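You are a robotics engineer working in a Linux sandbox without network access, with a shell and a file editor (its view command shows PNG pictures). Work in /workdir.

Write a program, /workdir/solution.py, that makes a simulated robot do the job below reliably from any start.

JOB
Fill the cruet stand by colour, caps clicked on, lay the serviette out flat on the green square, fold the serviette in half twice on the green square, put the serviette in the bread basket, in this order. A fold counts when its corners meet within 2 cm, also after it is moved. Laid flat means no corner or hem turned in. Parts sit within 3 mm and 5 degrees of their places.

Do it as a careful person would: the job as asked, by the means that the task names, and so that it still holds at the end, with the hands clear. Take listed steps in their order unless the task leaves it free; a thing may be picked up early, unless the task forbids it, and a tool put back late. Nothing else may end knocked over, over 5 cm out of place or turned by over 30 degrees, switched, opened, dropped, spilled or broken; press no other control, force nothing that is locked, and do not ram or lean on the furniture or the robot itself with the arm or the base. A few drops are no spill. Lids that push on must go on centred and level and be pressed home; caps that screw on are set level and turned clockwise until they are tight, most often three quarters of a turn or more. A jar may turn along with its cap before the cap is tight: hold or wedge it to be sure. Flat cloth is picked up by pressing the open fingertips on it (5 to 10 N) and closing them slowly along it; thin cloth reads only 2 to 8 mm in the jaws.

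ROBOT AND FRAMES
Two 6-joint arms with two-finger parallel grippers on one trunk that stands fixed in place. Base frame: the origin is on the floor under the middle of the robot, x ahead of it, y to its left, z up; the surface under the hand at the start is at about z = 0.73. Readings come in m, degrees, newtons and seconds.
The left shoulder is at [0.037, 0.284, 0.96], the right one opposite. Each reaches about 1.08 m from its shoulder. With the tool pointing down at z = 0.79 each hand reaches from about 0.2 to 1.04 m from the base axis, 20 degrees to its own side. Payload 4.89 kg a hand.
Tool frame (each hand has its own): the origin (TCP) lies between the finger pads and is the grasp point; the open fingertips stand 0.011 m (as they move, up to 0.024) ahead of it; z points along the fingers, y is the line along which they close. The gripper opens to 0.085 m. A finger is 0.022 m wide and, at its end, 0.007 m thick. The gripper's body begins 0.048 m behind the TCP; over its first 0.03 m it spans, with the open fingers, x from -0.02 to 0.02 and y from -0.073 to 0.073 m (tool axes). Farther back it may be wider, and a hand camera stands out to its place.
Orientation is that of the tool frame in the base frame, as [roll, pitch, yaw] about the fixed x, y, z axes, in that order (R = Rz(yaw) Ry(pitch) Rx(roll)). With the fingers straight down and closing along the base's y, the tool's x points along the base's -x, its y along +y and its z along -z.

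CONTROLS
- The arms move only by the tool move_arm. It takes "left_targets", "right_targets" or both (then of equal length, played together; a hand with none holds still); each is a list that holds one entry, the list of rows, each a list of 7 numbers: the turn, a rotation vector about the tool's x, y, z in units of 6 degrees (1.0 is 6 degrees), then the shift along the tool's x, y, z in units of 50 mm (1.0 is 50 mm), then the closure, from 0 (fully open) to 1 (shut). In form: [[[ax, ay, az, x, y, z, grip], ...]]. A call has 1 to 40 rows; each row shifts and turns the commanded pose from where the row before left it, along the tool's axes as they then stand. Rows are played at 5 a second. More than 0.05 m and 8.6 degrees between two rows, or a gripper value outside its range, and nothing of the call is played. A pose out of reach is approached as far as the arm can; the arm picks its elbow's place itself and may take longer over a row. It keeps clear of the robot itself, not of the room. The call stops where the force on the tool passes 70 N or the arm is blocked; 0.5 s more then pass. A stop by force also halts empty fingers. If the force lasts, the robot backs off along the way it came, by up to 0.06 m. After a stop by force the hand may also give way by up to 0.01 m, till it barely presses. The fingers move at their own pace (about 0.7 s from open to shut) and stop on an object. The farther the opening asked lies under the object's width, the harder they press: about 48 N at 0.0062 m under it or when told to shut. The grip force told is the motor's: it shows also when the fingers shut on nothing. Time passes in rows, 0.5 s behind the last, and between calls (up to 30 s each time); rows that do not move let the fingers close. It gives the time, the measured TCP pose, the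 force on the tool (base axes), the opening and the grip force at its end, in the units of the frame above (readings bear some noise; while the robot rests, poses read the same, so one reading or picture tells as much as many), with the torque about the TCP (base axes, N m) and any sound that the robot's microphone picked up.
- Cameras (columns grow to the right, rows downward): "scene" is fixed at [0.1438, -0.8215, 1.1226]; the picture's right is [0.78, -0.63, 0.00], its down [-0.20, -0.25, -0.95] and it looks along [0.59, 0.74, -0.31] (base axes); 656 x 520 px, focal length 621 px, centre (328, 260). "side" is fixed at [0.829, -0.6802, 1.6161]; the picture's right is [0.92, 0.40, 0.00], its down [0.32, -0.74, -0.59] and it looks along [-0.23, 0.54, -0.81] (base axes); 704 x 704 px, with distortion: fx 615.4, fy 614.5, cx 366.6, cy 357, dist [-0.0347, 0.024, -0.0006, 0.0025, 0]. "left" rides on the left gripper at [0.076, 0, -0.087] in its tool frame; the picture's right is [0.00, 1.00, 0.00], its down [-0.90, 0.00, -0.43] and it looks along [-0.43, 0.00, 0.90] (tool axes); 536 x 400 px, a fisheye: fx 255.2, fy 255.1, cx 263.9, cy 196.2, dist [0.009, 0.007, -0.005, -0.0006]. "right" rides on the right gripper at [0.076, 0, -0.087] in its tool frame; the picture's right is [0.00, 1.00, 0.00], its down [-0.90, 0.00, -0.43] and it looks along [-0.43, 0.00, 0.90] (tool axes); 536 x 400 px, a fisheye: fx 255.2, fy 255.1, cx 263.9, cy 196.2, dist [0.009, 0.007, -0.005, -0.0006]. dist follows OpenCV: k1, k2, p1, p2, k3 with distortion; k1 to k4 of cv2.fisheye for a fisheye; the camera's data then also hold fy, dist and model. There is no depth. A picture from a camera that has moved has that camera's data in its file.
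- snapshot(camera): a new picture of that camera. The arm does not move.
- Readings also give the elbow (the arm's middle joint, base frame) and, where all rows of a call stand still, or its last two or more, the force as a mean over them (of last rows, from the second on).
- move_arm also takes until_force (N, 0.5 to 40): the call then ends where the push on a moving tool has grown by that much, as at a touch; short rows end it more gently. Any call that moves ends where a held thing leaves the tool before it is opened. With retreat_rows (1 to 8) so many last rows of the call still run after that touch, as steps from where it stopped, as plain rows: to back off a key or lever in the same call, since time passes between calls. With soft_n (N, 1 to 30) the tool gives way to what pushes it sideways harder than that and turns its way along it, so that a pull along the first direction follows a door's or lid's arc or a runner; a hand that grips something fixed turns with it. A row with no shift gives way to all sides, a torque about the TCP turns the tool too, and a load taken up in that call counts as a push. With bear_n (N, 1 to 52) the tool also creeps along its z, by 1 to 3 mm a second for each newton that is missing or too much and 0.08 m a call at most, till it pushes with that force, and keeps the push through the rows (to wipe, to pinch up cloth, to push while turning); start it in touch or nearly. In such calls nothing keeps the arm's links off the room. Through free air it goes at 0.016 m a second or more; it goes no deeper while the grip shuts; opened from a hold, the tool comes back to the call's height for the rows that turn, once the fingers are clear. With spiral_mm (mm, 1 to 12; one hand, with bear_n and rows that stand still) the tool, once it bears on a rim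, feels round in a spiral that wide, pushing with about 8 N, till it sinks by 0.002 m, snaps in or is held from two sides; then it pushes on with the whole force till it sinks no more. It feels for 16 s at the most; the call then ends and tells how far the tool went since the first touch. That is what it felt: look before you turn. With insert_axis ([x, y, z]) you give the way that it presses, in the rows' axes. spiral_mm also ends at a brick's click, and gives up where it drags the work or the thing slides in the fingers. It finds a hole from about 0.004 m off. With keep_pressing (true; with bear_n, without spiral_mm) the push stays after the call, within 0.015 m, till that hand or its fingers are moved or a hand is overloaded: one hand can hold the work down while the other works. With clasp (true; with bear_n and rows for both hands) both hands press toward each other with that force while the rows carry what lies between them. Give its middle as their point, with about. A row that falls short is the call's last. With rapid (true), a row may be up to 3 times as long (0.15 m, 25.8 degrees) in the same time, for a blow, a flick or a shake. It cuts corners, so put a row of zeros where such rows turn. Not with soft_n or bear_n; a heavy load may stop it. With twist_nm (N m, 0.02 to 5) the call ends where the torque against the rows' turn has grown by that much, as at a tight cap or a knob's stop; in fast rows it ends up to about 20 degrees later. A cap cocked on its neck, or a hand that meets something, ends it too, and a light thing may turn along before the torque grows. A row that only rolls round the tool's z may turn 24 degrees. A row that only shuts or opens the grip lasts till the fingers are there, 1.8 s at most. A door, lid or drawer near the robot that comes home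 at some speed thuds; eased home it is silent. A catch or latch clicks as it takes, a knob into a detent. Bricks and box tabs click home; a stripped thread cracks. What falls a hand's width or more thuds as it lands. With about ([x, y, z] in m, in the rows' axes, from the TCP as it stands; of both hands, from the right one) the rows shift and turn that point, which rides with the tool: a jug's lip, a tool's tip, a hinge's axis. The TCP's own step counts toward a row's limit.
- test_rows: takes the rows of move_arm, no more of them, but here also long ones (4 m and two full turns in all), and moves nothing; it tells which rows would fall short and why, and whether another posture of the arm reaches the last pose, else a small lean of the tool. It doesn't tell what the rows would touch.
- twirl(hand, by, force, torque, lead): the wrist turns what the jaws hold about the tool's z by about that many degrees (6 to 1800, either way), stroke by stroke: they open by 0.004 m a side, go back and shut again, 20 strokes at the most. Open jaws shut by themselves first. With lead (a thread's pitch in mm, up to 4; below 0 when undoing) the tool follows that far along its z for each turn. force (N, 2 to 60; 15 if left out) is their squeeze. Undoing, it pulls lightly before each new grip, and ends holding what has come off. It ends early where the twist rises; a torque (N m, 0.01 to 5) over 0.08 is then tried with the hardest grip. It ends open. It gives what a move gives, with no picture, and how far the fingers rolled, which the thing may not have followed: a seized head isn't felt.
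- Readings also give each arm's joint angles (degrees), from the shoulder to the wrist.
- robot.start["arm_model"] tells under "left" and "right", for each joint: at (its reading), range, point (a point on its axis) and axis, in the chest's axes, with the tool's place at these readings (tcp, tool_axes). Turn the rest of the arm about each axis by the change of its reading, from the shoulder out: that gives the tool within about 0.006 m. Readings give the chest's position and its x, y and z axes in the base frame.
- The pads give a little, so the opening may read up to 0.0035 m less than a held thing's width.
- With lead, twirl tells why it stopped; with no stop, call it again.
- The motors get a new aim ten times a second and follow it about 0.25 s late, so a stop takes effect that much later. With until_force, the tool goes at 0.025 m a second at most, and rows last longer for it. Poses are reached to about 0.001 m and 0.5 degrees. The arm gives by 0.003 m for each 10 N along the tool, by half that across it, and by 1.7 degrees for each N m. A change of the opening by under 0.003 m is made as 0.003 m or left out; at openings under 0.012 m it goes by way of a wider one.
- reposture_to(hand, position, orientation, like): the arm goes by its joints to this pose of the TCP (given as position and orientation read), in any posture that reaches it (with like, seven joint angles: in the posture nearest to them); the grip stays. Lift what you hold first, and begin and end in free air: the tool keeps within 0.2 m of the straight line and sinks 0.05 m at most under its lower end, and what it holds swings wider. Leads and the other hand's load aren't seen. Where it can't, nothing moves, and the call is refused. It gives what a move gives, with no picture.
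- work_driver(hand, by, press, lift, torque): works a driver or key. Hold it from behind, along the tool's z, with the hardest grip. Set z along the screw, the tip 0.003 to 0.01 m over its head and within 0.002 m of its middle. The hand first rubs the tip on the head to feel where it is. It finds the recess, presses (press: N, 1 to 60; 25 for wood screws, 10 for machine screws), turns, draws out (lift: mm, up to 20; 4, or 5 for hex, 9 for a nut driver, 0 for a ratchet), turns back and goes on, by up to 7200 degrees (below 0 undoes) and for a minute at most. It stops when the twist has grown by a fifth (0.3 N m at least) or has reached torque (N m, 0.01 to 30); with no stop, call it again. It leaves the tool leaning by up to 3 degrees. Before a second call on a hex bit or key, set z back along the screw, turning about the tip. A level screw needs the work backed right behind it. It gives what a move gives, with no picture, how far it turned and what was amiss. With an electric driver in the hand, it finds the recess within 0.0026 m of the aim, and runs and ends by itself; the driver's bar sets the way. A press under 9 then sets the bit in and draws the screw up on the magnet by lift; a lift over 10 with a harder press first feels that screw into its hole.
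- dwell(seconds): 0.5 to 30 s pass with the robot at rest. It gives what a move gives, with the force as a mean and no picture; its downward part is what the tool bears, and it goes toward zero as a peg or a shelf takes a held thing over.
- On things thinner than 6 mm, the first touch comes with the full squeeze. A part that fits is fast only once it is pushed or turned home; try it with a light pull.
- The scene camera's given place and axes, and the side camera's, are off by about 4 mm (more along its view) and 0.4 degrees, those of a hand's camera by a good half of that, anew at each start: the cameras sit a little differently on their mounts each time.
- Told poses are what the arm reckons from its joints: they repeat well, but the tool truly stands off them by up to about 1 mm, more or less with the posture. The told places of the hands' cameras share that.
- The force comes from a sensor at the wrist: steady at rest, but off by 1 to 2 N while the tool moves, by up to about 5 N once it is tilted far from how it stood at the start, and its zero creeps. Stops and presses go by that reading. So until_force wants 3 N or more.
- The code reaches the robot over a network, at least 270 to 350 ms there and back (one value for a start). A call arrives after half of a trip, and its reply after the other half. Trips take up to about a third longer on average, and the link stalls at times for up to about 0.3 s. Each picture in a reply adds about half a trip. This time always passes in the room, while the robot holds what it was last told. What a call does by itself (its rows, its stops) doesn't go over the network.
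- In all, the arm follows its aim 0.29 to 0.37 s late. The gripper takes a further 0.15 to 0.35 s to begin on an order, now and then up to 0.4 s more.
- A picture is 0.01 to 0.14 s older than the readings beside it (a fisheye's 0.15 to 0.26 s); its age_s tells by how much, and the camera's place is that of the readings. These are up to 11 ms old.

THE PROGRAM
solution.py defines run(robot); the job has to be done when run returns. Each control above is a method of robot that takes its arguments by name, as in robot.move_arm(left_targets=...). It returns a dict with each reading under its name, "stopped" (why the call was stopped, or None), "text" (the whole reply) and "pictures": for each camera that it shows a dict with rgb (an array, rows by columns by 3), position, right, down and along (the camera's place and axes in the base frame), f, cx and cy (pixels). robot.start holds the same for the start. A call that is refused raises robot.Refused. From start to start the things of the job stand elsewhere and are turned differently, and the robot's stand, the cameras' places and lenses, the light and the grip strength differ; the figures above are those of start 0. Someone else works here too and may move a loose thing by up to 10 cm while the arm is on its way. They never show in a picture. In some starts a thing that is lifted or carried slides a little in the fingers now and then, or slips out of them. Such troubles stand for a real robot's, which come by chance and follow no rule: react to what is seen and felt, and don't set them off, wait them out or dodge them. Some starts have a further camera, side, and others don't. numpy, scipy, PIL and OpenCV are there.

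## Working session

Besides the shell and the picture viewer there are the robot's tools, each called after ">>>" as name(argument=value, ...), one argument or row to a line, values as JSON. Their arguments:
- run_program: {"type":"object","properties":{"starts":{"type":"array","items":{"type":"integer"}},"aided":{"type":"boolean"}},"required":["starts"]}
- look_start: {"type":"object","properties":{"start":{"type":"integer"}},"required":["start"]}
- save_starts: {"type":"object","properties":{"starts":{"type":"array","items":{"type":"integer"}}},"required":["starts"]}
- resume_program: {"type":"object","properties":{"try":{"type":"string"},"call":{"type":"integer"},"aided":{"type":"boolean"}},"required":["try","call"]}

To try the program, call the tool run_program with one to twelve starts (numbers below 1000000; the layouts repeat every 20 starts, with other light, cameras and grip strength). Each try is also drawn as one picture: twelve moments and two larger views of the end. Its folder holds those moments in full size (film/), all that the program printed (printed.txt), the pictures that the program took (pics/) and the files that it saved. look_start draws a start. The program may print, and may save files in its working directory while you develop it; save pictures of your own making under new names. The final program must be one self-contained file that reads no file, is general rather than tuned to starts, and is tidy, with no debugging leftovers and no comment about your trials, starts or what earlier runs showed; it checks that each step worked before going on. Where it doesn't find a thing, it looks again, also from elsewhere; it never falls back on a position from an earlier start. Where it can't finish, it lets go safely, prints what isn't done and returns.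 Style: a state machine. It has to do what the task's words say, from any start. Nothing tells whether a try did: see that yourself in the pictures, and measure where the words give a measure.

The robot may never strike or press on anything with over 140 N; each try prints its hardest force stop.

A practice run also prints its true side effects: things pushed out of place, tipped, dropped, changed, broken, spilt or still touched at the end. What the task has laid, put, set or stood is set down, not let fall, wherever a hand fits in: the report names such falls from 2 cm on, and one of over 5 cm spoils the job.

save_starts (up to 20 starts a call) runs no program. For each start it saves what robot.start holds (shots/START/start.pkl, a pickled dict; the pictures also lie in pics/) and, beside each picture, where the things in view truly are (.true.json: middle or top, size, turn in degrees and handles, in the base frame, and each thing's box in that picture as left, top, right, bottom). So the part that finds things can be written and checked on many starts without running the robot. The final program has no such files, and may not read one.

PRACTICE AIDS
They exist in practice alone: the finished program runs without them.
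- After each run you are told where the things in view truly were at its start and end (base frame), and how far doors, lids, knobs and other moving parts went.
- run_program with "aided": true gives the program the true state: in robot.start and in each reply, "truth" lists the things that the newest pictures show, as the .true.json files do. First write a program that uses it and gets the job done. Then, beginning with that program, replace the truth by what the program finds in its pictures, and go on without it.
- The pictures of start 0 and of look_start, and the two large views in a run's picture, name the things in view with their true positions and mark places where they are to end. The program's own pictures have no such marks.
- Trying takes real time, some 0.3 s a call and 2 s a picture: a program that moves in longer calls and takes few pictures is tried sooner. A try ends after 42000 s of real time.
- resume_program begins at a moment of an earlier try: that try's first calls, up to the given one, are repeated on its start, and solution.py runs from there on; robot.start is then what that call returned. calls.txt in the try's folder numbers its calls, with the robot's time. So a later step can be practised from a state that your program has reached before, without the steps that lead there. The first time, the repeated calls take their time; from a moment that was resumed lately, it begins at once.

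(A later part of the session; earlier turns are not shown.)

```bash
cd /workdir; ls; wc -l dev/p*.py; cat dev/p0_head.py dev/p1_motion.py
```

```text
__pycache__
dev
log.txt
pics
runs
shots
solution.py
start0
    62 dev/p0_head.py
   190 dev/p1_motion.py
   138 dev/p2_vision.py
   188 dev/p3_cloth_vision.py
    84 dev/p4_green.py
   175 dev/p5_parts.py
    35 dev/p5a_parts.py
   328 dev/p6_cruets.py
   668 dev/p7_cloth.py
   463 dev/p7_old.py
   170 dev/p8_job.py
  2501 total
import itertools
from dataclasses import dataclass, replace
from functools import cached_property

import cv2
import numpy as np
from scipy import ndimage
from scipy.optimize import least_squares
from scipy.spatial.transform import Rotation

TABLE = 0.73
HANDS = ("left", "right")
SIGN = {"left": 1, "right": -1}
UP = np.array([0.0, 0.0, 1.0])


class Stuck(Exception):
    """A step that can't be finished."""


class Slipped(Exception):
    """A thing isn't in the fingers as it should be."""


def unit(v):
    v = np.asarray(v, float)
    return v / max(np.linalg.norm(v), 1e-9)


def heading(degrees):
    return np.array([np.cos(np.radians(degrees)), np.sin(np.radians(degrees))])


def bearing(v):
    return float(np.degrees(np.arctan2(v[1], v[0])))


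def wrap(degrees, period=360.0):
    return (degrees + period / 2) % period - period / 2


def across(v):
    """The vector turned a quarter turn anticlockwise."""
    return np.array([-v[1], v[0]])


def at(xy, z):
    return np.array([xy[0], xy[1], z], float)


def ramp(values, low, high):
    return np.clip((values - low) / (high - low), 0, 1)


def other(hand):
    return "right" if hand == "left" else "left"


def gap(a, b):
    return float(np.linalg.norm(np.asarray(a)[:2] - np.asarray(b)[:2]))


# ---------------------------------------------------------------- arms

FULL_OPEN = 0.085
SHUT_TIP = 0.024            # the shut fingertips stand this far ahead of the TCP
LINK = 0.057                # the fingers swing on links this long
ARM_REACH = 0.805           # shoulder to first wrist joint, elbow a little bent
TRAVEL = TABLE + 0.15       # fingertips at this height pass over everything on the table
OUT_OF_REACH = "out of reach"
GIVE = 0.00045              # m that the aim lies beyond the tool for each N of push


@dataclass(frozen=True)
class Pose:
    """A hand's pose: fingers down, turned by yaw, then pointing lean degrees towards x and y."""
    p: np.ndarray
    yaw: float = 0.0
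    lean: tuple = (0.0, 0.0)
    opening: float = FULL_OPEN

    @property
    def axes(self):
        tilt = Rotation.from_rotvec([self.lean[1], -self.lean[0], 0], degrees=True)
        return (tilt * Rotation.from_euler("yz", [180, self.yaw], degrees=True)).as_matrix()

    @property
    def ahead(self):
        """How far the fingertips stand ahead of the TCP."""
        return SHUT_TIP - LINK + np.sqrt(LINK ** 2 - max(self.opening / 2 - 0.005, 0) ** 2)

    @property
    def tip(self):
        """The point midway between the fingertips, at the height of their lowest edge."""
        axes = self.axes
        return self.p + self.ahead * axes[:, 2] - (0.011 * abs(axes[2, 0]) + (self.opening / 2 + 0.007) * abs(axes[2, 1])) * UP

    def tip_at(self, point):
        return replace(self, p=self.p + point - self.tip)

    def shifted(self, by):
        return replace(self, p=self.p + by)

    def raised(self, by):
        return self.shifted(by * UP)

    def to(self, xy, z):
        return replace(self, p=at(xy, z))

    def opened(self, opening):
        return replace(self, opening=opening)

    def spread(self, opening):
        """Another opening, with the fingertips kept at their height."""
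        return self.opened(opening).tip_at(self.tip)

    def blend(self, other, s):
        mix = lambda a, b: np.asarray(a) * (1 - s) + np.asarray(b) * s
        return Pose(mix(self.p, other.p), float(mix(self.yaw, other.yaw)),
                    tuple(mix(self.lean, other.lean)), float(mix(self.opening, other.opening)))


class Arms:
    """Keeps the commanded poses and turns waypoints into rows."""

    def __init__(self, robot):
        self.robot = robot
        self.reply = robot.start
        chest = np.array(robot.start["chest position"])
        self.base = {h: chest + robot.start["arm_model"][h]["point"][0] for h in HANDS}
        self.aim = {}
        for h in HANDS:
            holding = robot.start[h + "_grip_force"] > 5
            self.aim[h] = Pose(np.zeros(3), opening=0.0 if holding else min(self.width(h), FULL_OPEN))
            self.aim[h] = self.measured(h)

    def width(self, hand):
        return self.reply[hand + "_grip_width"]

    def force(self, hand):
        return np.array(self.reply[hand + "_ft_force"])

    def measured(self, hand):
        axes = Rotation.from_euler("xyz", self.reply[hand + "_orientation"], degrees=True).as_matrix()
        lean = unit(axes[:2, 2]) * np.degrees(np.arccos(np.clip(-axes[2, 2], -1, 1)))
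        upright = Rotation.from_rotvec([-lean[1], lean[0], 0], degrees=True).as_matrix() @ axes
        aim = self.aim[hand]
        yaw = aim.yaw + wrap(bearing(-upright[:2, 0]) - aim.yaw)
        return Pose(np.array(self.reply[hand + "_position"]), yaw, tuple(lean), aim.opening)

    def wrist(self, hand, pose):
        """The arm's bearing, its first wrist joint and that joint's distance from the shoulder."""
        z = pose.axes[:, 2]
        centre = pose.p - 0.242 * z - self.base[hand]
        side = 1 if hand == "left" else -1
        turn = bearing(centre) + side * np.degrees(np.arcsin(min(0.134 / np.hypot(*centre[:2]), 1)))
        out = at(heading(turn), 0)
        radial = out @ centre * out + centre[2] * UP - 0.1 * unit(-z[2] * out + z @ out * UP)
        return turn, self.base[hand] + radial, float(np.linalg.norm(radial))

    def reaches(self, hand, pose):
        turn, _, stretch = self.wrist(hand, pose)
        return 0.2 < stretch < ARM_REACH and abs(pose.yaw - turn) < 160

    def within_reach(self, hand, pose, way=None):
        """The pose with the least added lean (along way, else away from the base) that the arm reaches."""
        way = unit((pose.p - self.base[hand])[:2] if way is None else way)
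        for extra in range(0, 46, 2):
            leaning = replace(pose, lean=tuple(np.array(pose.lean) + extra * way)).tip_at(pose.tip)
            if self.wrist(hand, leaning)[2] < ARM_REACH:
                break
        return leaning

    def paths(self, legs, step, turn, rows=1):
        """For each hand the poses, row by row, that lead through its waypoints in step with the other's."""
        legs = {h: list(v) if isinstance(v, (list, tuple)) else [v] for h, v in legs.items()}
        paths = {h: [self.aim[h]] for h in legs}
        for i in range(max(map(len, legs.values()))):
            ends = {h: (paths[h][-1], v[min(i, len(v) - 1)]) for h, v in legs.items()}
            count = max(max(rows, np.linalg.norm(b.p - a.p) / step, np.hypot(b.yaw - a.yaw, gap(b.lean, a.lean)) / turn)
                        for a, b in ends.values())
            count = int(np.ceil(count - 1e-6))
            for h, (a, b) in ends.items():
                paths[h] += [a.blend(b, (k + 1) / count) for k in range(count)]
        return paths

    def targets(self, paths):
        return {h + "_targets": [[self.row(a, b) for a, b in zip(path, path[1:])]] for h, path in paths.items()}

    def can_go(self, legs):
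        """Whether the arms get through these waypoints without meeting their limits or the robot."""
        for step in np.arange(0.04, 0.5, 0.02):
            paths = self.paths(legs, step, 300 * step)
            if all(len(path) <= 41 for path in paths.values()):
                break
        return "fall short" not in self.robot.test_rows(**self.targets(paths))["text"]

    def move(self, legs, step=0.045, rows=1, **options):
        """Moves each hand in legs through its pose or list of poses; returns why it stopped, or None."""
        paths = self.paths(legs, step, 8.0, rows)
        while True:
            pieces = {h: path[:41] for h, path in paths.items()}
            self.reply = self.robot.move_arm(**self.targets(pieces), **options)
            for h, path in pieces.items():
                self.settle(h, path, options)
            rest = {h: path[41:] for h, path in paths.items()}
            if self.reply["stopped"] or not any(rest.values()):
                return self.reply["stopped"] or (OUT_OF_REACH if OUT_OF_REACH in self.reply["text"] else None)
            paths = self.paths(rest, 0.049, 8.5)

    @staticmethod
    def row(a, b):
        turn = Rotation.from_matrix(a.axes.T @ b.axes).as_rotvec(degrees=True) / 6
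        shift = a.axes.T @ (b.p - a.p) / 0.05
        return [*map(float, turn), *map(float, shift), float(np.clip(1 - b.opening / FULL_OPEN, 0, 1))]

    def settle(self, hand, path, options):
        """Works out where the commanded pose lies after a call."""
        aim = self.aim[hand] = path[-1]
        now = self.measured(hand)
        if self.reply["stopped"]:
            nearest = min(reversed(path), key=lambda pose: np.linalg.norm(pose.p - now.p))
            self.aim[hand] = now.opened(nearest.opening)
        elif f"{hand} hand {OUT_OF_REACH}" in self.reply["text"]:
            self.aim[hand] = now
        elif "bear_n" in options:
            z = aim.axes[:, 2]
            self.aim[hand] = aim.shifted(((now.p - aim.p) @ z - GIVE * (self.force(hand) @ z)) * z)
        elif np.linalg.norm(self.force(hand)) < 3:
            askew = np.hypot(now.yaw - aim.yaw, gap(now.lean, aim.lean)) > 0.5
            self.aim[hand] = now if askew else replace(aim, p=now.p)

    def heard(self):
        return str(self.reply.get("heard") or "")

    def rise(self, hands, by, step=0.03):
        return self.move({h: self.within_reach(h, self.aim[h].raised(by)) for h in hands}, step)

    def over(self, hand, pose):
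        """The waypoints that lead up, across above everything on the table, and down to the pose."""
        return [self.within_reach(hand, end.raised(max(TRAVEL - end.tip[2], 0))) for end in (self.aim[hand], pose)] + [pose]

    def parked(self, hand):
        side = 1 if hand == "left" else -1
        return Pose(at(self.base[hand][:2] + [0.42, 0.12 + 0.08 * side], TABLE + 0.33), -45.0 * side, opening=0.04)

    def park(self, hand):
        if np.linalg.norm(self.aim[hand].p - self.parked(hand).p) > 0.02:
            self.move({hand: self.over(hand, self.parked(hand))})
```

```bash
cd /workdir; cat dev/p2_vision.py dev/p3_cloth_vision.py
```

```text
# ---------------------------------------------------------------- pictures

CAMERA_AT = np.array([0.076, 0.0, -0.087])      # a hand's camera in its tool frame
CLEAR_ROWS = 222                                # rows below this show the hand's own fingers


def tones(rgb):
    """Log green over red, log blue over green and log green."""
    level = np.log(rgb + 4.0)
    return np.stack([level[..., 1] - level[..., 0], level[..., 2] - level[..., 1], level[..., 1]], -1)


class View:
    """One picture from a hand's fisheye camera; mount is a correction of the camera's told place."""

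    def __init__(self, picture, mount=np.zeros(6)):
        self.picture = picture
        self.rgb = np.ascontiguousarray(picture["rgb"])
        told = np.array([picture[k] for k in ("right", "down", "along")], float).T
        told = Rotation.from_matrix(told).as_matrix()
        self.axes = told @ Rotation.from_rotvec(mount[:3]).as_matrix()
        self.eye = np.array(picture["position"], float) + told @ mount[3:]
        self.focal = np.array([picture["f"], picture["fy"]])
        self.middle = np.array([picture["cx"], picture["cy"]])

    def bent(self, angle):
        k, square = self.picture["dist"], angle * angle
        return angle * (1 + square * (k[0] + square * (k[1] + square * (k[2] + square * k[3]))))

    def pixels(self, points):
        local = (points - self.eye) @ self.axes
        off = np.maximum(np.hypot(local[..., 0], local[..., 1]), 1e-9)
        return local[..., :2] * (self.bent(np.arctan2(off, local[..., 2])) / off)[..., None] * self.focal + self.middle

    def points(self, pixels, z):
        """Where the rays through the pixels meet the level z."""
        flat = (pixels - self.middle) / self.focal
        off = np.maximum(np.linalg.norm(flat, axis=-1), 1e-9)
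        angle = off
        for _ in range(4):
            angle = angle + off - self.bent(angle)
        rays = np.concatenate([flat * (np.sin(angle) / off)[..., None], np.cos(angle)[..., None]], -1) @ self.axes.T
        return self.eye[:2] + rays[..., :2] * ((z - self.eye[2]) / rays[..., 2])[..., None]

    def showing(self, xy, z=TABLE):
        """The pixels that show these places of one level."""
        return self.pixels(np.concatenate([xy, np.full_like(xy[..., :1], z)], -1)).astype(np.float32)

    def clear(self, pixels, between=False):
        """Whether the pixels show the room and not the hand; between adds those between its open fingers."""
        aside, row = np.abs(pixels[..., 0] - self.middle[0]), pixels[..., 1]
        return (row > 2) & (row < CLEAR_ROWS + 60 * (between & (aside < 42))) & (np.linalg.norm(pixels - self.middle, axis=-1) < 245)

    @cached_property
    def wood(self):
        """The tones of the table's top."""
        tone = tones(cv2.blur(self.rgb[:CLEAR_ROWS], (3, 3))[::2, ::2].astype(np.float32)).reshape(-1, 3)
        like = tone[np.all((tone > [-0.38, -0.52, 4.0]) & (tone < [-0.13, -0.13, 6.0]), axis=1)]
        return np.median(like, 0) if len(like) > 200 else np.array([-0.24, -0.32, 4.9])


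class Plan:
    """A view redrawn as a map of one level; its tones are taken relative to the table's wood."""

    def __init__(self, view, centre, half, z=TABLE + 0.001, cell=0.001):
        count = int(2 * half / cell)
        self.view, self.cell, self.origin = view, cell, np.asarray(centre[:2]) - cell * (count - 1) / 2
        self.xy = self.origin + cell * np.moveaxis(np.indices((count, count)), 0, -1)
        uv = view.showing(self.xy, z)
        self.rgb = cv2.remap(view.rgb, uv[..., 0], uv[..., 1], cv2.INTER_CUBIC).astype(np.float32)
        self.seen = view.clear(uv)
        tone = tones(cv2.GaussianBlur(self.rgb, (0, 0), 0.0012 / cell)) - view.wood
        self.green, self.blue, self.light = np.moveaxis(tone, -1, 0)

    def sample(self, layer, points):
        cells = (np.asarray(points) - self.origin) / self.cell
        return ndimage.map_coordinates(layer.astype(np.float32), np.moveaxis(np.atleast_2d(cells), -1, 0), order=1)

    def tidy(self, mask, close, thin):
        disc = lambda size: cv2.getStructuringElement(cv2.MORPH_ELLIPSE, (int(size / self.cell) | 1,) * 2)
        mask = cv2.morphologyEx((mask & self.seen).astype(np.uint8), cv2.MORPH_CLOSE, disc(close))
        return cv2.morphologyEx(mask, cv2.MORPH_OPEN, disc(thin)) > 0

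    @staticmethod
    def best_patch(mask, weight):
        labels, count = ndimage.label(mask)
        if not count:
            return mask
        return ndimage.binary_fill_holes(labels == 1 + np.argmax(ndimage.sum(weight, labels, range(1, count + 1))))

    def outline(self, mask):
        """The edge of a patch, anticlockwise, with a point to each millimetre."""
        edge = max(cv2.findContours(mask.astype(np.uint8), cv2.RETR_EXTERNAL, cv2.CHAIN_APPROX_NONE)[0], key=len)
        edge = ndimage.gaussian_filter1d(edge[:, 0, ::-1] * self.cell + self.origin, 1.0, axis=0, mode="wrap")
        if np.sum(edge[:, 0] * np.roll(edge[:, 1], -1) - edge[:, 1] * np.roll(edge[:, 0], -1)) < 0:
            edge = edge[::-1]
        run = np.r_[0, np.cumsum(np.linalg.norm(np.diff(edge, axis=0), axis=1))]
        return np.stack([np.interp(np.arange(0, run[-1], 0.001), run, edge[:, k]) for k in (0, 1)], -1)


class Eyes:
    """Takes pictures with the hands' cameras and learns how each truly sits on its hand."""

    def __init__(self, arms):
        self.arms = arms
        self.mount = {h: np.zeros(6) for h in HANDS}

    def take(self, hand):
        return View(self.arms.robot.snapshot(camera=hand)["pictures"][hand], self.mount[hand])

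    def viewpoint(self, hand, xy, height, yaw=0.0):
        """The pose whose picture has xy amid its clear part, from as straight above as the arm reaches."""
        way = unit(xy - self.arms.base[hand][:2])
        for slant in range(0, 41, 2):
            pose = Pose(np.zeros(3), yaw, tuple(slant * way - 7 * heading(yaw)))
            back, up = height * heading(90 - slant)
            pose = pose.shifted(at(xy - back * way, TABLE + up) - pose.axes @ CAMERA_AT)
            if self.arms.wrist(hand, pose)[2] < ARM_REACH:
                break
        return pose

    def look(self, hand, xy, height, yaw=0.0):
        arms, pose = self.arms, self.viewpoint(hand, xy, height, yaw)
        arms.park(other(hand))
        arms.move({hand: arms.over(hand, pose) + [pose]})
        return self.take(hand)

    def calibrate(self, hand, sightings, misfit, guess):
        """Fits the camera's mount and a landmark's figures to (view, pixels, label) sightings of that landmark."""
        def residuals(x):
            errors = [misfit(x[6:], View(view.picture, x[:6]), pixels, label).ravel() for view, pixels, label in sightings]
            return np.concatenate([e / (0.0003 * np.sqrt(len(e))) for e in errors] + [x[:3] / 0.005, x[3:6] / 0.003])

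        fit = least_squares(residuals, np.r_[self.mount[hand], guess], x_scale=0.001, loss="soft_l1")
        self.mount[hand] = fit.x[:6]
        return fit.x[6:]


# ---------------------------------------------------------------- finding the serviette

SIDE = 0.294                # the serviette's side
CHECK = 0.039               # the pitch of its white lines
MARGINS = (0.023, 0.033)    # from a hem to the first white line, on opposite sides


@dataclass
class Corner:
    """A corner of the cloth's outline; ahead and behind lead along its hems, anticlockwise and clockwise."""
    tip: np.ndarray
    ahead: np.ndarray
    behind: np.ndarray
    blunt: float
    margins: tuple = (0.0, 0.0)
    match: float = 0.0
    height: float = 0.0

    @property
    def inward(self):
        return unit(self.ahead + self.behind)


class Cloth:
    """The serviette as seen from above: its patch, its outline and those of its own corners that lie free."""

    def __init__(self, plan, table, second=None):
        self.plan, self.table = plan, table
        yellow = (plan.blue < -0.3) & (plan.green > 0) & (plan.green < 0.27)
        like = (plan.green - 0.2 * plan.blue > 0.085) & (plan.green < 0.34) & ((plan.blue < -0.12) | (plan.light > 0.05))
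        self.mask = plan.best_patch(plan.tidy(like & table, 0.005, 0.005), yellow)
        self.area = self.mask.sum() * plan.cell ** 2
        self.found = (self.mask & yellow).sum() * plan.cell ** 2 > 0.002
        self.corners = []
        if not self.found:
            return
        self.points = plan.xy[self.mask]
        self.centre = self.points.mean(0)
        self.whole = plan.seen[ndimage.binary_dilation(self.mask, iterations=3)].all()
        self.outline = plan.outline(self.mask)
        self.wedges = list(self.find_wedges())
        for corner in self.wedges:
            self.read_pattern(corner)
            if second is not None:
                corner.height = self.height_at(corner, second)
        self.corners = [c for c in self.wedges if c.match > 0.7 and c.height < 0.008 and c.blunt < 0.0105]

    def find_wedges(self):
        """Places where two straight stretches of the outline meet at about a right angle."""
        edge, span = self.outline, np.arange(8, 41)
        index = np.arange(len(edge))[:, None]
        sides = []
        for sign in (1, -1):
            stretch = edge[(index + sign * span) % len(edge)]
            middle = stretch.mean(1)
            way = np.einsum("k,ikj->ij", span - span.mean(), stretch)
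            way /= np.linalg.norm(way, axis=1, keepdims=True)
            normal = np.stack([-way[:, 1], way[:, 0]], -1)
            sides.append((middle, way, np.einsum("ikj,ij->ik", stretch - middle[:, None], normal).std(1)))
        (a, ahead, rough_a), (b, behind, rough_b) = sides
        sine = ahead[:, 0] * behind[:, 1] - ahead[:, 1] * behind[:, 0]
        along = ((b - a)[:, 0] * behind[:, 1] - (b - a)[:, 1] * behind[:, 0]) / np.maximum(sine, 0.1)
        tips = a + along[:, None] * ahead
        blunt = np.linalg.norm(tips - edge, axis=1)
        cost = np.where(sine > 0.88, blunt + 3 * (rough_a + rough_b), 1.0)
        for i in np.flatnonzero((cost == ndimage.minimum_filter1d(cost, 41, mode="wrap")) & (cost < 0.016)):
            yield Corner(tips[i], ahead[i], behind[i], blunt[i])

    def read_pattern(self, corner):
        """Compares the corner's print with that of the cloth's own corners."""
        steps = np.arange(0.005, 0.048, 0.0015)
        from_ahead, from_behind = np.meshgrid(steps, steps, indexing="ij")
        grid = corner.tip + from_behind[..., None] * corner.ahead + from_ahead[..., None] * corner.behind
        white = self.plan.sample(self.plan.blue, grid)
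        white = unit((white - white.mean()).ravel())
        tried = [m + d for m in MARGINS for d in (-0.003, -0.0015, 0, 0.0015, 0.003)]
        for one, two in itertools.product(tried, tried):
            lines = np.exp(-((from_ahead - one) / 0.005) ** 2) + np.exp(-((from_behind - two) / 0.005) ** 2)
            match = white @ unit((lines - lines.mean()).ravel())
            if match > corner.match:
                corner.match, corner.margins = match, (one, two)

    def height_at(self, corner, second):
        """The corner's height over the table, from its shift between two views."""
        steps = np.arange(-0.004, 0.04, 0.0015)
        grid = corner.tip + steps[:, None, None] * corner.ahead + steps[None, :, None] * corner.behind
        eye = self.plan.view.eye
        if second.sample(second.seen, grid).min() < 0.5:
            return 0.0
        look = lambda plan, where: np.stack([plan.sample(t, where) for t in (plan.green, plan.blue)])
        here, heights = look(self.plan, grid), np.arange(-0.004, 0.035, 0.001)
        unlike = [(look(second, grid + (eye - second.view.eye)[:2] * h / (eye[2] - TABLE - h)) - here).std((1, 2)).sum()
                  for h in heights]
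        return float(heights[np.argmin(unlike)])

    @property
    def open(self):
        """Whether all four corners lie free and nearly as far apart as on the flat cloth."""
        tips = np.array([c.tip for c in self.corners]).reshape(-1, 2)
        sides = np.linalg.norm(tips - np.roll(tips, 1, 0), axis=1)
        return len(tips) == 4 and sides.min() > 0.88 * SIDE and self.area > 0.9 * SIDE ** 2

    def flat(self, within):
        """Whether it lies as a full square with no corner or hem turned in."""
        if not self.open:
            return False
        tips, ideal = self.squared()
        square = Square(ideal.mean(0), bearing(ideal[1] - ideal[0]), (SIDE, SIDE))
        return (self.area > 0.98 * SIDE ** 2 and np.linalg.norm(tips - ideal, axis=1).max() < within
                and square.outside(self.outline).min() > -within)

    def dog_ear(self):
        """On a cloth that is all but flat: a spot just behind a corner that is folded away, and the way out from it."""
        box = Square.around(self.outline)
        if self.area > 0.96 * SIDE ** 2 and np.abs(box.size - SIDE).max() < 0.025:
            for out in (heading(box.turn + 45 + 90 * quarter) for quarter in range(4)):
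                stump = self.outline[np.argmax(self.outline @ out)]
                if all(gap(corner.tip, stump) > 0.03 for corner in self.corners):
                    return self.points[(stump - self.points) @ out < 0.03].mean(0) - 0.02 * out, out
        return None

    def squared(self):
        """The four corners, and those of the true square that lies closest to them."""
        tips = np.array([c.tip for c in self.corners])
        middle = tips.mean(0)
        turn = bearing(sum(heading(bearing(tip - middle) - 90 * k) for k, tip in enumerate(tips)))
        return tips, np.array([middle + SIDE / np.sqrt(2) * heading(turn + 90 * k) for k in range(4)])

    def box(self):
        """The rectangle whose sides run along the outline."""
        shape = lambda x: Square(x[:2], np.degrees(x[2]), x[3:])
        around = Square.around(self.outline)
        guess = [*around.centre, np.radians(around.turn), *(around.size - 0.004)]
        return shape(least_squares(lambda x: shape(x).outside(self.outline), guess, loss="soft_l1", f_scale=0.002).x)

    def core(self, depth):
        """The places on the cloth that lie at least so far inside its outline."""
        inside = ndimage.distance_transform_edt(self.mask) * self.plan.cell
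        return self.plan.xy[inside >= min(depth, inside.max())]

    def ends(self, forward):
        """The corners of a rectangular outline as seen along a bearing: the near pair and the far pair, by hand."""
        box = self.box().facing(forward)
        local, pairs = box.local(self.outline), ({}, {})
        for (pair, end), hand in itertools.product(zip(pairs, (-1, 1)), HANDS):
            signs = np.array([end, SIGN[hand]])
            beside = np.abs(box.size / 2 - local * signs - 0.025) < 0.015
            extents = [(local * signs)[beside[:, 1 - k] & (local[:, k] * signs[k] > 0), k] for k in (0, 1)]
            pair[hand] = box.point(*signs * [np.median(e) if len(e) else box.size[k] / 2 for k, e in enumerate(extents)])
        return pairs

    def roughness(self):
        """How far the outline strays from its rectangle."""
        return np.abs(self.box().outside(self.outline)).max()

    def folded(self, layers):
        """Whether the outline is the clean rectangle of two or four layers whose edges meet."""
        box = self.box()
        off = box.outside(self.outline)
        narrow, long = sorted(box.size)
        if layers == 2:
            return 0.138 < narrow < 0.155 and 0.285 < long < 0.308 and -0.009 < off.min() and off.max() < 0.007
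        return 0.136 < narrow and long < 0.16 and -0.013 < off.min() and off.max() < 0.009

    def hems(self):
        """Pairs of free corners that belong to the same hem, in anticlockwise order."""
        for a, b in itertools.permutations(self.corners, 2):
            way = unit(b.tip - a.tip)
            aligned = min(a.ahead @ way, -b.behind @ way) > 0.78
            same_print = abs(a.margins[0] - b.margins[1]) < 0.0065
            if aligned and same_print and 0.10 < gap(a.tip, b.tip) < SIDE + 0.015:
                yield a, b

    def part_hems(self, shortest):
        """The same for a free corner and the place where one of its hems stops running straight."""
        for corner, sign in itertools.product(self.corners, (1, -1)):
            first = np.argmin(np.linalg.norm(self.outline - corner.tip, axis=1))
            run = self.outline[(first + sign * np.arange(10, 290)) % len(self.outline)] - corner.tip
            chords = [chord for k, chord in enumerate(run) if np.abs(run[:k + 1] @ across(unit(chord))).max() < 0.012
                      and unit(chord) @ (corner.ahead if sign > 0 else corner.behind) > 0.85]
            if chords and np.linalg.norm(chords[-1]) > shortest:
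                way = unit(chords[-1])
                hems = (sign * across(way), -way)[::sign]
                end = Corner(corner.tip + chords[-1], *hems, 0.0, match=np.linalg.norm(chords[-1]) / SIDE)
                if self.plan.sample(self.mask, end.tip + np.outer((0.025, 0.055), end.inward)).min() > 0.5:
                    yield (corner, end)[::sign]
```

```bash
cd /workdir; sed -n 1,400p dev/p7_cloth.py
```

```text
# ---------------------------------------------------------------- handling cloth

PINCH = 0.04                # the opening from which a corner or hem is pinched up
ONE_LAYER = 0.0014          # the jaws read at least this much on a pinched-up layer
LOOK_HEIGHT = 0.44
CLOSE_HEIGHT = 0.36


@dataclass(frozen=True)
class Scoop:
    """A hand that leans along way, one finger above the other, with the lower fingertip over a spot."""
    spot: np.ndarray
    way: float
    roll: float = 0.0
    lean: float = 52.0

    def pose(self, height, opening=0.0, back=0.0):
        pose = Pose(np.zeros(3), self.way + 90 + self.roll, tuple(self.lean * heading(self.way)), opening)
        axes = pose.axes
        lower = pose.ahead * axes[:, 2] - opening / 2 * np.sign(axes[2, 1]) * axes[:, 1]
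        return pose.shifted(at(self.spot - back * heading(self.way), TABLE + height) - lower)

    def entry(self, opening):
        """From beside the cloth, below the table's top, to right under it."""
        low = -0.01 - 0.4 * opening
        return [self.pose(low, opening, 0.04), self.pose(low, opening), self.pose(-0.004, opening)]


class Fingers:
    """What one or both hands do to cloth that lies on the table."""

    def __init__(self, arms):
        self.arms = arms

    def pose(self, hand, xy, height, yaw, lean=(0, 0), opening=0.0, level=False):
        """Fingertips at a height over xy; level keeps both of them equally high when the arm must lean to reach."""
        pose = Pose(np.zeros(3), yaw, tuple(lean), opening).tip_at(at(xy, TABLE + height))
        way = heading(yaw) * np.sign(heading(yaw) @ (xy - self.arms.base[hand][:2])) if level else None
        return self.arms.within_reach(hand, pose, way)

    def track(self, hand, spots, yaws, lean=(0, 0)):
        """Poses of the shut fingertips on the table, all with the lean that the farthest of them needs."""
        lean = max((self.pose(hand, xy, 0, 0, lean).lean for xy in spots), key=lambda needed: gap(needed, lean))
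        return [self.pose(hand, xy, 0, yaw, lean) for xy, yaw in zip(spots, np.broadcast_to(yaws, len(spots)))]

    def can_follow(self, tracks):
        return self.arms.can_go({h: self.arms.over(h, track[0]) + track[1:] for h, track in tracks.items()})

    def approach(self, poses):
        """Brings the fingertips to just over the table at these poses; false if something is in their way."""
        arms = self.arms
        if len(poses) == 1:
            arms.park(other(*poses))
        arms.move({h: arms.over(h, pose.raised(0.03)) for h, pose in poses.items()})
        if (any(np.linalg.norm(arms.measured(h).p - pose.raised(0.03).p) > 0.02 for h, pose in poses.items())
                or arms.move({h: [pose.raised(0.012), pose.raised(0.004)] for h, pose in poses.items()})):
            arms.rise(poses, 0.05)
            return False
        return True

    def press(self, hands, force):
        for _ in range(3):
            self.arms.move({h: self.arms.aim[h] for h in hands}, rows=4, bear_n=force)
            if all(self.arms.force(h)[2] > 0.4 * force for h in hands):
                break

    def slide(self, tracks, step=0.012):
        """Presses the fingertips on the cloth and slides it along the table."""
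        arms = self.arms
        if self.approach({h: track[0] for h, track in tracks.items()}):
            self.press(tracks, 6)
            legs = {h: [pose.raised(arms.aim[h].p[2] - track[0].p[2]) for pose in track[1:]] for h, track in tracks.items()}
            arms.move(legs, step, bear_n=6)
            arms.rise(tracks, 0.04, 0.02)

    def holds(self, hand):
        return self.arms.aim[hand].opening < 0.001 and 0.0005 < self.arms.width(hand) < 0.02

    def pinch(self, hand, pose, force=9, drift=(0, 0)):
        """Presses the open fingertips on the cloth and shuts them along it, rocking a little, while the hand drifts."""
        arms = self.arms
        self.press([hand], force)
        aim = arms.aim[hand]
        steps = [replace(aim.spread(pose.opening * (1 - k / 10)).shifted(at(drift, 0) * k / 10), yaw=aim.yaw + k % 2)
                 for k in range(1, 11)]
        arms.move({hand: steps + steps[-1:]})
        if not self.holds(hand) or arms.width(hand) < ONE_LAYER:
            raise Slipped

    def unpinch(self, shifts):
        """Opens the fingers while they press on the table, which draws the pinched fold flat again."""
        arms = self.arms
        self.press(shifts, 4)
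        steps = {h: [replace(arms.aim[h].spread(0.054 * k / 8).shifted(at(shift, 0) * k / 8), yaw=arms.aim[h].yaw + k % 2)
                     for k in (1, 2, 3, 4, 5, 6, 7, 8, 8)] for h, shift in shifts.items()}
        arms.move(steps)
        arms.rise(shifts, 0.04, 0.015)

    def carry(self, legs, step):
        """A move along waypoints with the cloth in the fingers."""
        self.arms.move(legs, step)
        if not all(self.holds(h) and np.linalg.norm(self.arms.measured(h).p - leg[-1].p) < 0.06 for h, leg in legs.items()):
            raise Slipped

    def scoop(self, scoops, opening):
        """Brings a finger up under cloth that stands out over the table's edge, and shuts the other down on it."""
        arms, entries = self.arms, {h: scoop.entry(opening) for h, scoop in scoops.items()}
        if arms.move({h: arms.over(h, entry[0]) for h, entry in entries.items()}):
            arms.rise(scoops, 0.05)
            raise Slipped
        if not arms.move({h: entry[1:] for h, entry in entries.items()}, 0.012):
            arms.move({h: scoop.pose(0.0, 0.015, -0.002) for h, scoop in scoops.items()}, 0.004)
            arms.move({h: [scoop.pose(0.001, 0.0, -0.003)] * 2 for h, scoop in scoops.items()}, rows=2)
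            if all(map(self.holds, scoops)):
                return
        self.unscoop(scoops, opening)
        raise Slipped

    def unscoop(self, scoops, opening):
        self.arms.move({h: scoop.entry(opening)[::-1] for h, scoop in scoops.items()}, 0.012)

    def release(self, scoops, height, rise):
        """Opens leaning fingers a little and draws them out from between the layers."""
        self.arms.move({h: scoop.pose(height, 0.015) for h, scoop in scoops.items()}, rows=3)
        self.arms.move({h: [scoop.pose(height + rise, 0.015, 0.03), scoop.pose(height + 0.05, 0.015, 0.04)]
                        for h, scoop in scoops.items()}, 0.012)


class Bench:
    """Knows where the green square, the table's near edge, the basket and the serviette are."""

    def __init__(self, arms, eyes):
        self.arms, self.eyes, self.fingers = arms, eyes, Fingers(arms)
        self.green = self.basket = self.where = None
        self.edge = None        # the table's near edge, along the green square's first axis

    def find_green(self):
        for xy in ((0.62, 0.25), (0.75, 0.45), (0.55, 0.0), (0.8, 0.1)):
            for _ in range(3):
                plan = Plan(self.eyes.look("left", xy, LOOK_HEIGHT), xy, 0.45, TABLE, 0.002)
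                patch = green_patch(plan)
                if patch.sum() * plan.cell ** 2 < 0.02:
                    break
                square = Square.around(plan.xy[patch])
                if abs(square.size[0] - square.size[1]) < 0.015 and square.size.min() > SIDE + 0.03:
                    return self.measure_green(plan.view, square)
                xy = square.centre + 0.5 * (square.centre - xy)
        raise Stuck("the green square is not to be seen")

    def measure_green(self, first, square):
        views = [first] + [self.eyes.look("left", square.centre, height, yaw)
                           for height, yaw in ((LOOK_HEIGHT, 90), (0.33, 0), (LOOK_HEIGHT, -90))]
        sightings = [(view, green_edges(view, square), None) for view in views]
        shape = lambda x: Square(x[:2], np.degrees(x[2]), (x[3], x[3]))
        misfit = lambda x, view, pixels, _: shape(x).outside(view.points(pixels, TABLE))
        self.green = shape(self.eyes.calibrate("left", [s for s in sightings if len(s[1]) > 8], misfit,
                                               [*square.centre, np.radians(square.turn), square.size.mean()]))
        self.edge = -wood_before(View(views[1].picture, self.eyes.mount["left"]), self.green)

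    def feel_edge(self):
        """Touches the table's near edge with the side of the shut fingers."""
        arms, green = self.arms, self.green
        arms.park("left")
        for guess in self.edge - np.arange(0, 0.07, 0.03):
            start, end = (self.fingers.pose("right", green.point(guess + run, -0.05), -0.008, green.turn) for run in (-0.035, 0.02))
            arms.move({"right": arms.over("right", start.raised(0.016))})
            touched = not arms.move({"right": start}, 0.004, until_force=4) and arms.move({"right": end}, 0.004, until_force=4)
            self.edge = green.local(arms.measured("right").tip[:2])[0] + 0.011
            arms.move({"right": [start.to(start.p, arms.aim["right"].p[2]), start.raised(0.05)]})
            if touched:
                return
        raise Stuck("the table's near edge is not to be felt")

    def find_basket(self):
        places = [self.green.point(*place) for place in ((0.15, -0.65), (0.05, -0.4), (0, -0.8), (0.3, -0.55))]
        for xy in places if self.basket is None else [self.basket.centre] + places:
            for _ in range(3):
                basket = basket_in(self.eyes.look("right", xy, CLOSE_HEIGHT), xy)
                if basket is None:
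                    break
                if gap(basket.centre, xy) < 0.04:
                    self.basket = basket
                    return
                xy = basket.centre
        raise Stuck("the basket is not to be seen")

    def hand_for(self, xy):
        return "left" if self.green.local(xy)[1] > -0.42 else "right"

    def look(self, height):
        """Finds the cloth, first where it was last, and takes it in from above."""
        places = [self.green.point(*place) for place in ((0, -0.3), (0, 0), (0.1, -0.6), (0, 0.3), (0.25, -0.2))]
        for xy in places if self.where is None else [self.where] + places:
            for _ in range(4):
                plan = Plan(self.eyes.look(self.hand_for(xy), xy, height), xy, 0.32)
                cloth = Cloth(plan, self.on_table(plan.xy, 0.006))
                if not cloth.found:
                    break
                self.where = (cloth.points.min(0) + cloth.points.max(0)) / 2
                if cloth.whole and gap(self.where, xy) < 0.07:
                    return cloth
                xy, height = self.where, height + (0 if cloth.whole else 0.04)
        raise Stuck("the serviette is not to be seen")

    def look_again(self, cloth):
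        """Adds a picture from farther left, which shows whether the corners lie on the table."""
        second = self.eyes.look("left", self.where + [0, 0.14], LOOK_HEIGHT)
        return Cloth(cloth.plan, cloth.table, Plan(second, self.where, 0.32))

    def on_table(self, points, margin):
        """Whether points lie so far clear of the table's near edge."""
        return self.green.local(points)[..., 0] > self.edge + margin

    def overhangs(self, cloth):
        return not self.on_table(cloth.outline, 0.009).all()

    def on_green(self, cloth):
        return self.green.outside(cloth.outline).max() < 0.0

    def in_basket(self, cloth):
        return self.basket is not None and self.basket.outside(cloth.outline).max() < 0.005


# ---------------------------------------------------------------- spreading the serviette

CORNER_GRIP = 0.036         # from a corner's tip to where it is pinched
CORNER_PRESS = 0.024        # and to where a fingertip slides it


def lay_path(end, trail, length):
    """Places and heights along which a hanging length of cloth is swept onto the table and drawn out to the end."""
    return [(end + run * trail, height) for run, height in
            ((length + 0.055, length + 0.012), (length - 0.015, length - 0.03), (0.012, 0.025), (0, 0.003))]


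def yaws_for(turn):
    """The first and last yaw of a hand that turns by so much and ends with its fingers closing along x."""
    last = 90 if turn > 0 else -90
    return last - turn, last


class Lay:
    """The way of two hands that hold one hem; the cloth is to end beyond them (1) or between them and the robot (-1)."""

    def __init__(self, fingers, green, centre, beyond, yaws):
        self.fingers, self.green, self.centre, self.yaws = fingers, green, centre, yaws
        self.trail = beyond * green.axes[0]
        self.path = lay_path(centre - self.trail * (SIDE / 2 - 0.035), self.trail, SIDE - 0.025)

    def pair(self, xy, height, apart):
        aside, crowd = self.green.axes[1], np.clip((0.21 - apart) * 200, 0, 22)
        return {h: self.fingers.pose(h, xy + SIGN[h] * aside * apart / 2, height, self.green.turn + self.yaws[h],
                                     -SIGN[h] * crowd * aside, level=height < 0.03) for h in HANDS}

    def top(self, apart):
        return self.pair(self.path[1][0], SIDE + 0.06, apart)

    def lift(self, grips):
        top = self.top(min(gap(grips["left"].tip, grips["right"].tip) - 0.005, 0.205))
        return {h: [grips[h].raised(0.02), self.fingers.arms.within_reach(h, grips[h].raised(0.26)), top[h]] for h in HANDS}

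    def down(self, apart):
        stages = [self.pair(xy, height, apart) for xy, height in self.path]
        return {h: [stage[h] for stage in stages] for h in HANDS}


class Spreader:
    """Works a crumpled cloth flat on the green square, a step at a time."""

    def __init__(self, bench):
        self.bench, self.arms, self.fingers = bench, bench.arms, bench.fingers
        self.steps = []
        self.best = 0.0         # the largest area so far
        self.stale = 0          # the steps since it last grew
        self.chance = np.random.default_rng(0)

    def streak(self, step):
        """How many times in a row this step was the last one taken."""
        return len(list(itertools.takewhile(step.__eq__, reversed(self.steps))))

    def step(self, cloth):
        self.best, self.stale = (cloth.area, 0) if cloth.area > self.best + 0.003 else (self.best, self.stale + 1)
        try:
            self.choose(cloth)
        except Slipped:
            self.set_down()

    def start_afresh(self):
        self.best, self.stale = 0.0, 0

    def choose(self, cloth):
        bench = self.bench
        if cloth.open and self.streak("square up") < 3 and self.square_up(cloth):
            return
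        ear = cloth.dog_ear() if self.streak("lift") else None
        if ear and self.steps.count("peel") < 2 + 2 * self.steps.count("shake out"):
            return self.peel(*ear)
        if self.stale > 9 or bench.hand_for(bench.where) == "right":
            return self.shake_out(cloth)
        if min(self.streak("lift"), self.stale) < 2:
            if cloth.corners and not cloth.open:
                cloth = bench.look_again(cloth)
            plan = self.plan_lift(cloth.hems())
            if not plan and self.stale:
                plan = self.plan_lift(cloth.part_hems(0.19 if self.stale < 3 else 0.14))
            if plan:
                return self.lift_and_lay(*plan)
        return self.tease(cloth)

    def square_up(self, cloth):
        """Slides two corners of an open cloth to their places, so that the rest is drawn flat behind them."""
        arms, green, options = self.arms, self.bench.green, []
        tips, ideal = cloth.squared()
        shift = green.centre - tips.mean(0)
        slack = np.array([(tip - place) @ c.inward for tip, place, c in zip(tips, ideal, cloth.corners)]).clip(0)
        for i in range(4):
            pair = [i, (i + 1) % 4]
            out = heading(green.facing(bearing(tips[pair].mean(0) - tips.mean(0))).turn)
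            need, sideways = shift @ out, shift @ across(out)
            most = max(need, 0.025)
            middle = green.centre + out * np.clip(0.025 - need, 0, 0.028) - across(out) * (sideways - np.clip(sideways, -most, most))
            starts = [tips[k] + CORNER_PRESS * cloth.corners[k].inward for k in pair]
            ends = [middle + (SIDE / 2 + 0.002 - CORNER_PRESS / np.sqrt(2)) * (out + side * across(out)) for side in (-1, 1)]
            options.append((need + 2 * slack[pair].sum(), middle, starts, ends))
        for _, middle, starts, ends in sorted(options, key=lambda option: -option[0])[:2]:
            order = np.argsort([-(start @ [0.5, 1]) for start in starts])
            tracks = {h: self.fingers.track(h, [starts[k], ends[k]], bearing(starts[k] - arms.base[h][:2]))
                      for h, k in zip(HANDS, order)}
            if self.bench.on_table(np.array(starts), 0.02).all() and self.fingers.can_follow(tracks):
                self.steps.append("square up")
                self.fingers.slide(tracks)
                self.bench.where = middle
                return True
        return False

    def tease(self, cloth):
        """Drags the cloth by a free corner, else by its rim, so that what lies tucked under it trails out."""
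        self.steps.append("tease")
        bench, green, count, options = self.bench, self.bench.green, self.streak("tease"), []
        by_rim = count % 3 == 1 and cloth.area < 0.7 * SIDE ** 2
        core = cloth.core(0.014)
        nearest = cloth.outline[np.argmin(cloth.outline @ green.axes[0])]
        room = Square(green.point(0.02, -0.08), green.turn, (0.32, 0.48))
        for way in map(heading, range(0, 360, 15)):
            grips = [(c.tip + CORNER_PRESS * c.inward, -(c.ahead, c.behind)[k] @ way + 0.3 * ((count + k) % 2))
                     for c in cloth.corners if -c.inward @ way > 0.2 for k in (0, 1)]
            if not grips or by_rim:
                grips = [(core[np.argmax(core @ way)], -2.0 if cloth.corners and not by_rim else 0.0)]
            for start, merit in grips:
                runs = [run for run in np.arange(0.04, 0.25, 0.01) if room.outside(start + run * way) < 0
                        and (way @ green.axes[0] >= 0 or bench.on_table(nearest + run * way, 0.04))]
                if runs and bench.on_table(start, 0.015):
                    end = start + max(runs) * way
                    options.append((merit + 5 * max(runs) - gap(end, room.centre) + 0.2 * self.chance.random(), start, end))
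        if not options:
            raise Stuck("the serviette lies where it can't be dragged")
        _, start, end = max(options, key=lambda option: option[0])
        self.fingers.slide({"left": self.fingers.track("left", [start, end], wrap(bearing(end - start) + 90, 180))}, 0.02)
        bench.where = bench.where + 0.8 * (end - start)

    def peel(self, spot, out):
        """Draws a corner that is folded under out over the table's edge and back, which strips it open."""
        self.steps.append("peel")
        green = self.bench.green
        turn = wrap(green.turn + 180 - bearing(out))
        shares = np.linspace(0, 1, 2 + int(abs(turn) / 25))
        pivot, radius = green.point(0.01, 0), 0.19
        arc = [pivot + radius * heading(bearing(out) + share * turn) for share in shares[1:]]
        first, last = yaws_for(turn)
        spots = [spot] + arc + [green.point(self.bench.edge + run, 0) for run in (0.01, 0.022, 0.034, 0.046, 0.062)]
        self.fingers.slide({"left": self.fingers.track("left", spots, list(first + shares * turn) + 5 * [last])}, 0.02)
        self.bench.where = green.centre

    def shake_out(self, cloth):
        """Lifts the cloth by one spot of its rim, so that its folds fall open."""
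        self.steps.append("shake out")
        self.start_afresh()
        bench, box, core = self.bench, cloth.box(), cloth.core(0.02)
        hand, out = bench.hand_for(bench.where), box.axes[np.argmin(box.size)]
        out = out * np.sign(out.sum())
        spot, floor = box.centre + out * box.size.min() / 2 + across(out) * self.chance.uniform(-0.04, 0.04), 0.0
        if bench.basket is not None and bench.basket.outside(core).min() < -0.04:
            spot, floor = bench.basket.centre, 0.006
        spot = core[np.argmin(np.linalg.norm(core - spot, axis=1))]
        first, last = yaws_for(wrap(90 - bearing(out)))
        grip = self.fingers.pose(hand, spot, floor, first, opening=PINCH, level=True)
        if self.fingers.approach({hand: grip}):
            self.fingers.pinch(hand, grip)
            self.sweep(hand, last)

    def sweep(self, hand, yaw):
        """Lays what hangs from one hand out along the table."""
        arms, fingers, green = self.arms, self.fingers, self.bench.green
        end, aim, aside = green.point(0.02, 0.1 if hand == "left" else -0.05), arms.aim[hand], green.axes[1]
        up = arms.within_reach(hand, aim.raised(max(TABLE + 0.34 - aim.tip[2], 0)))
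        fingers.carry({hand: [up] + [fingers.pose(hand, xy, height, yaw) for xy, height in lay_path(end, -aside, 0.33)]}, 0.035)
        fingers.unpinch({hand: (0, 0)})
        self.bench.where = end - 0.17 * aside

    def plan_lift(self, hems):
```

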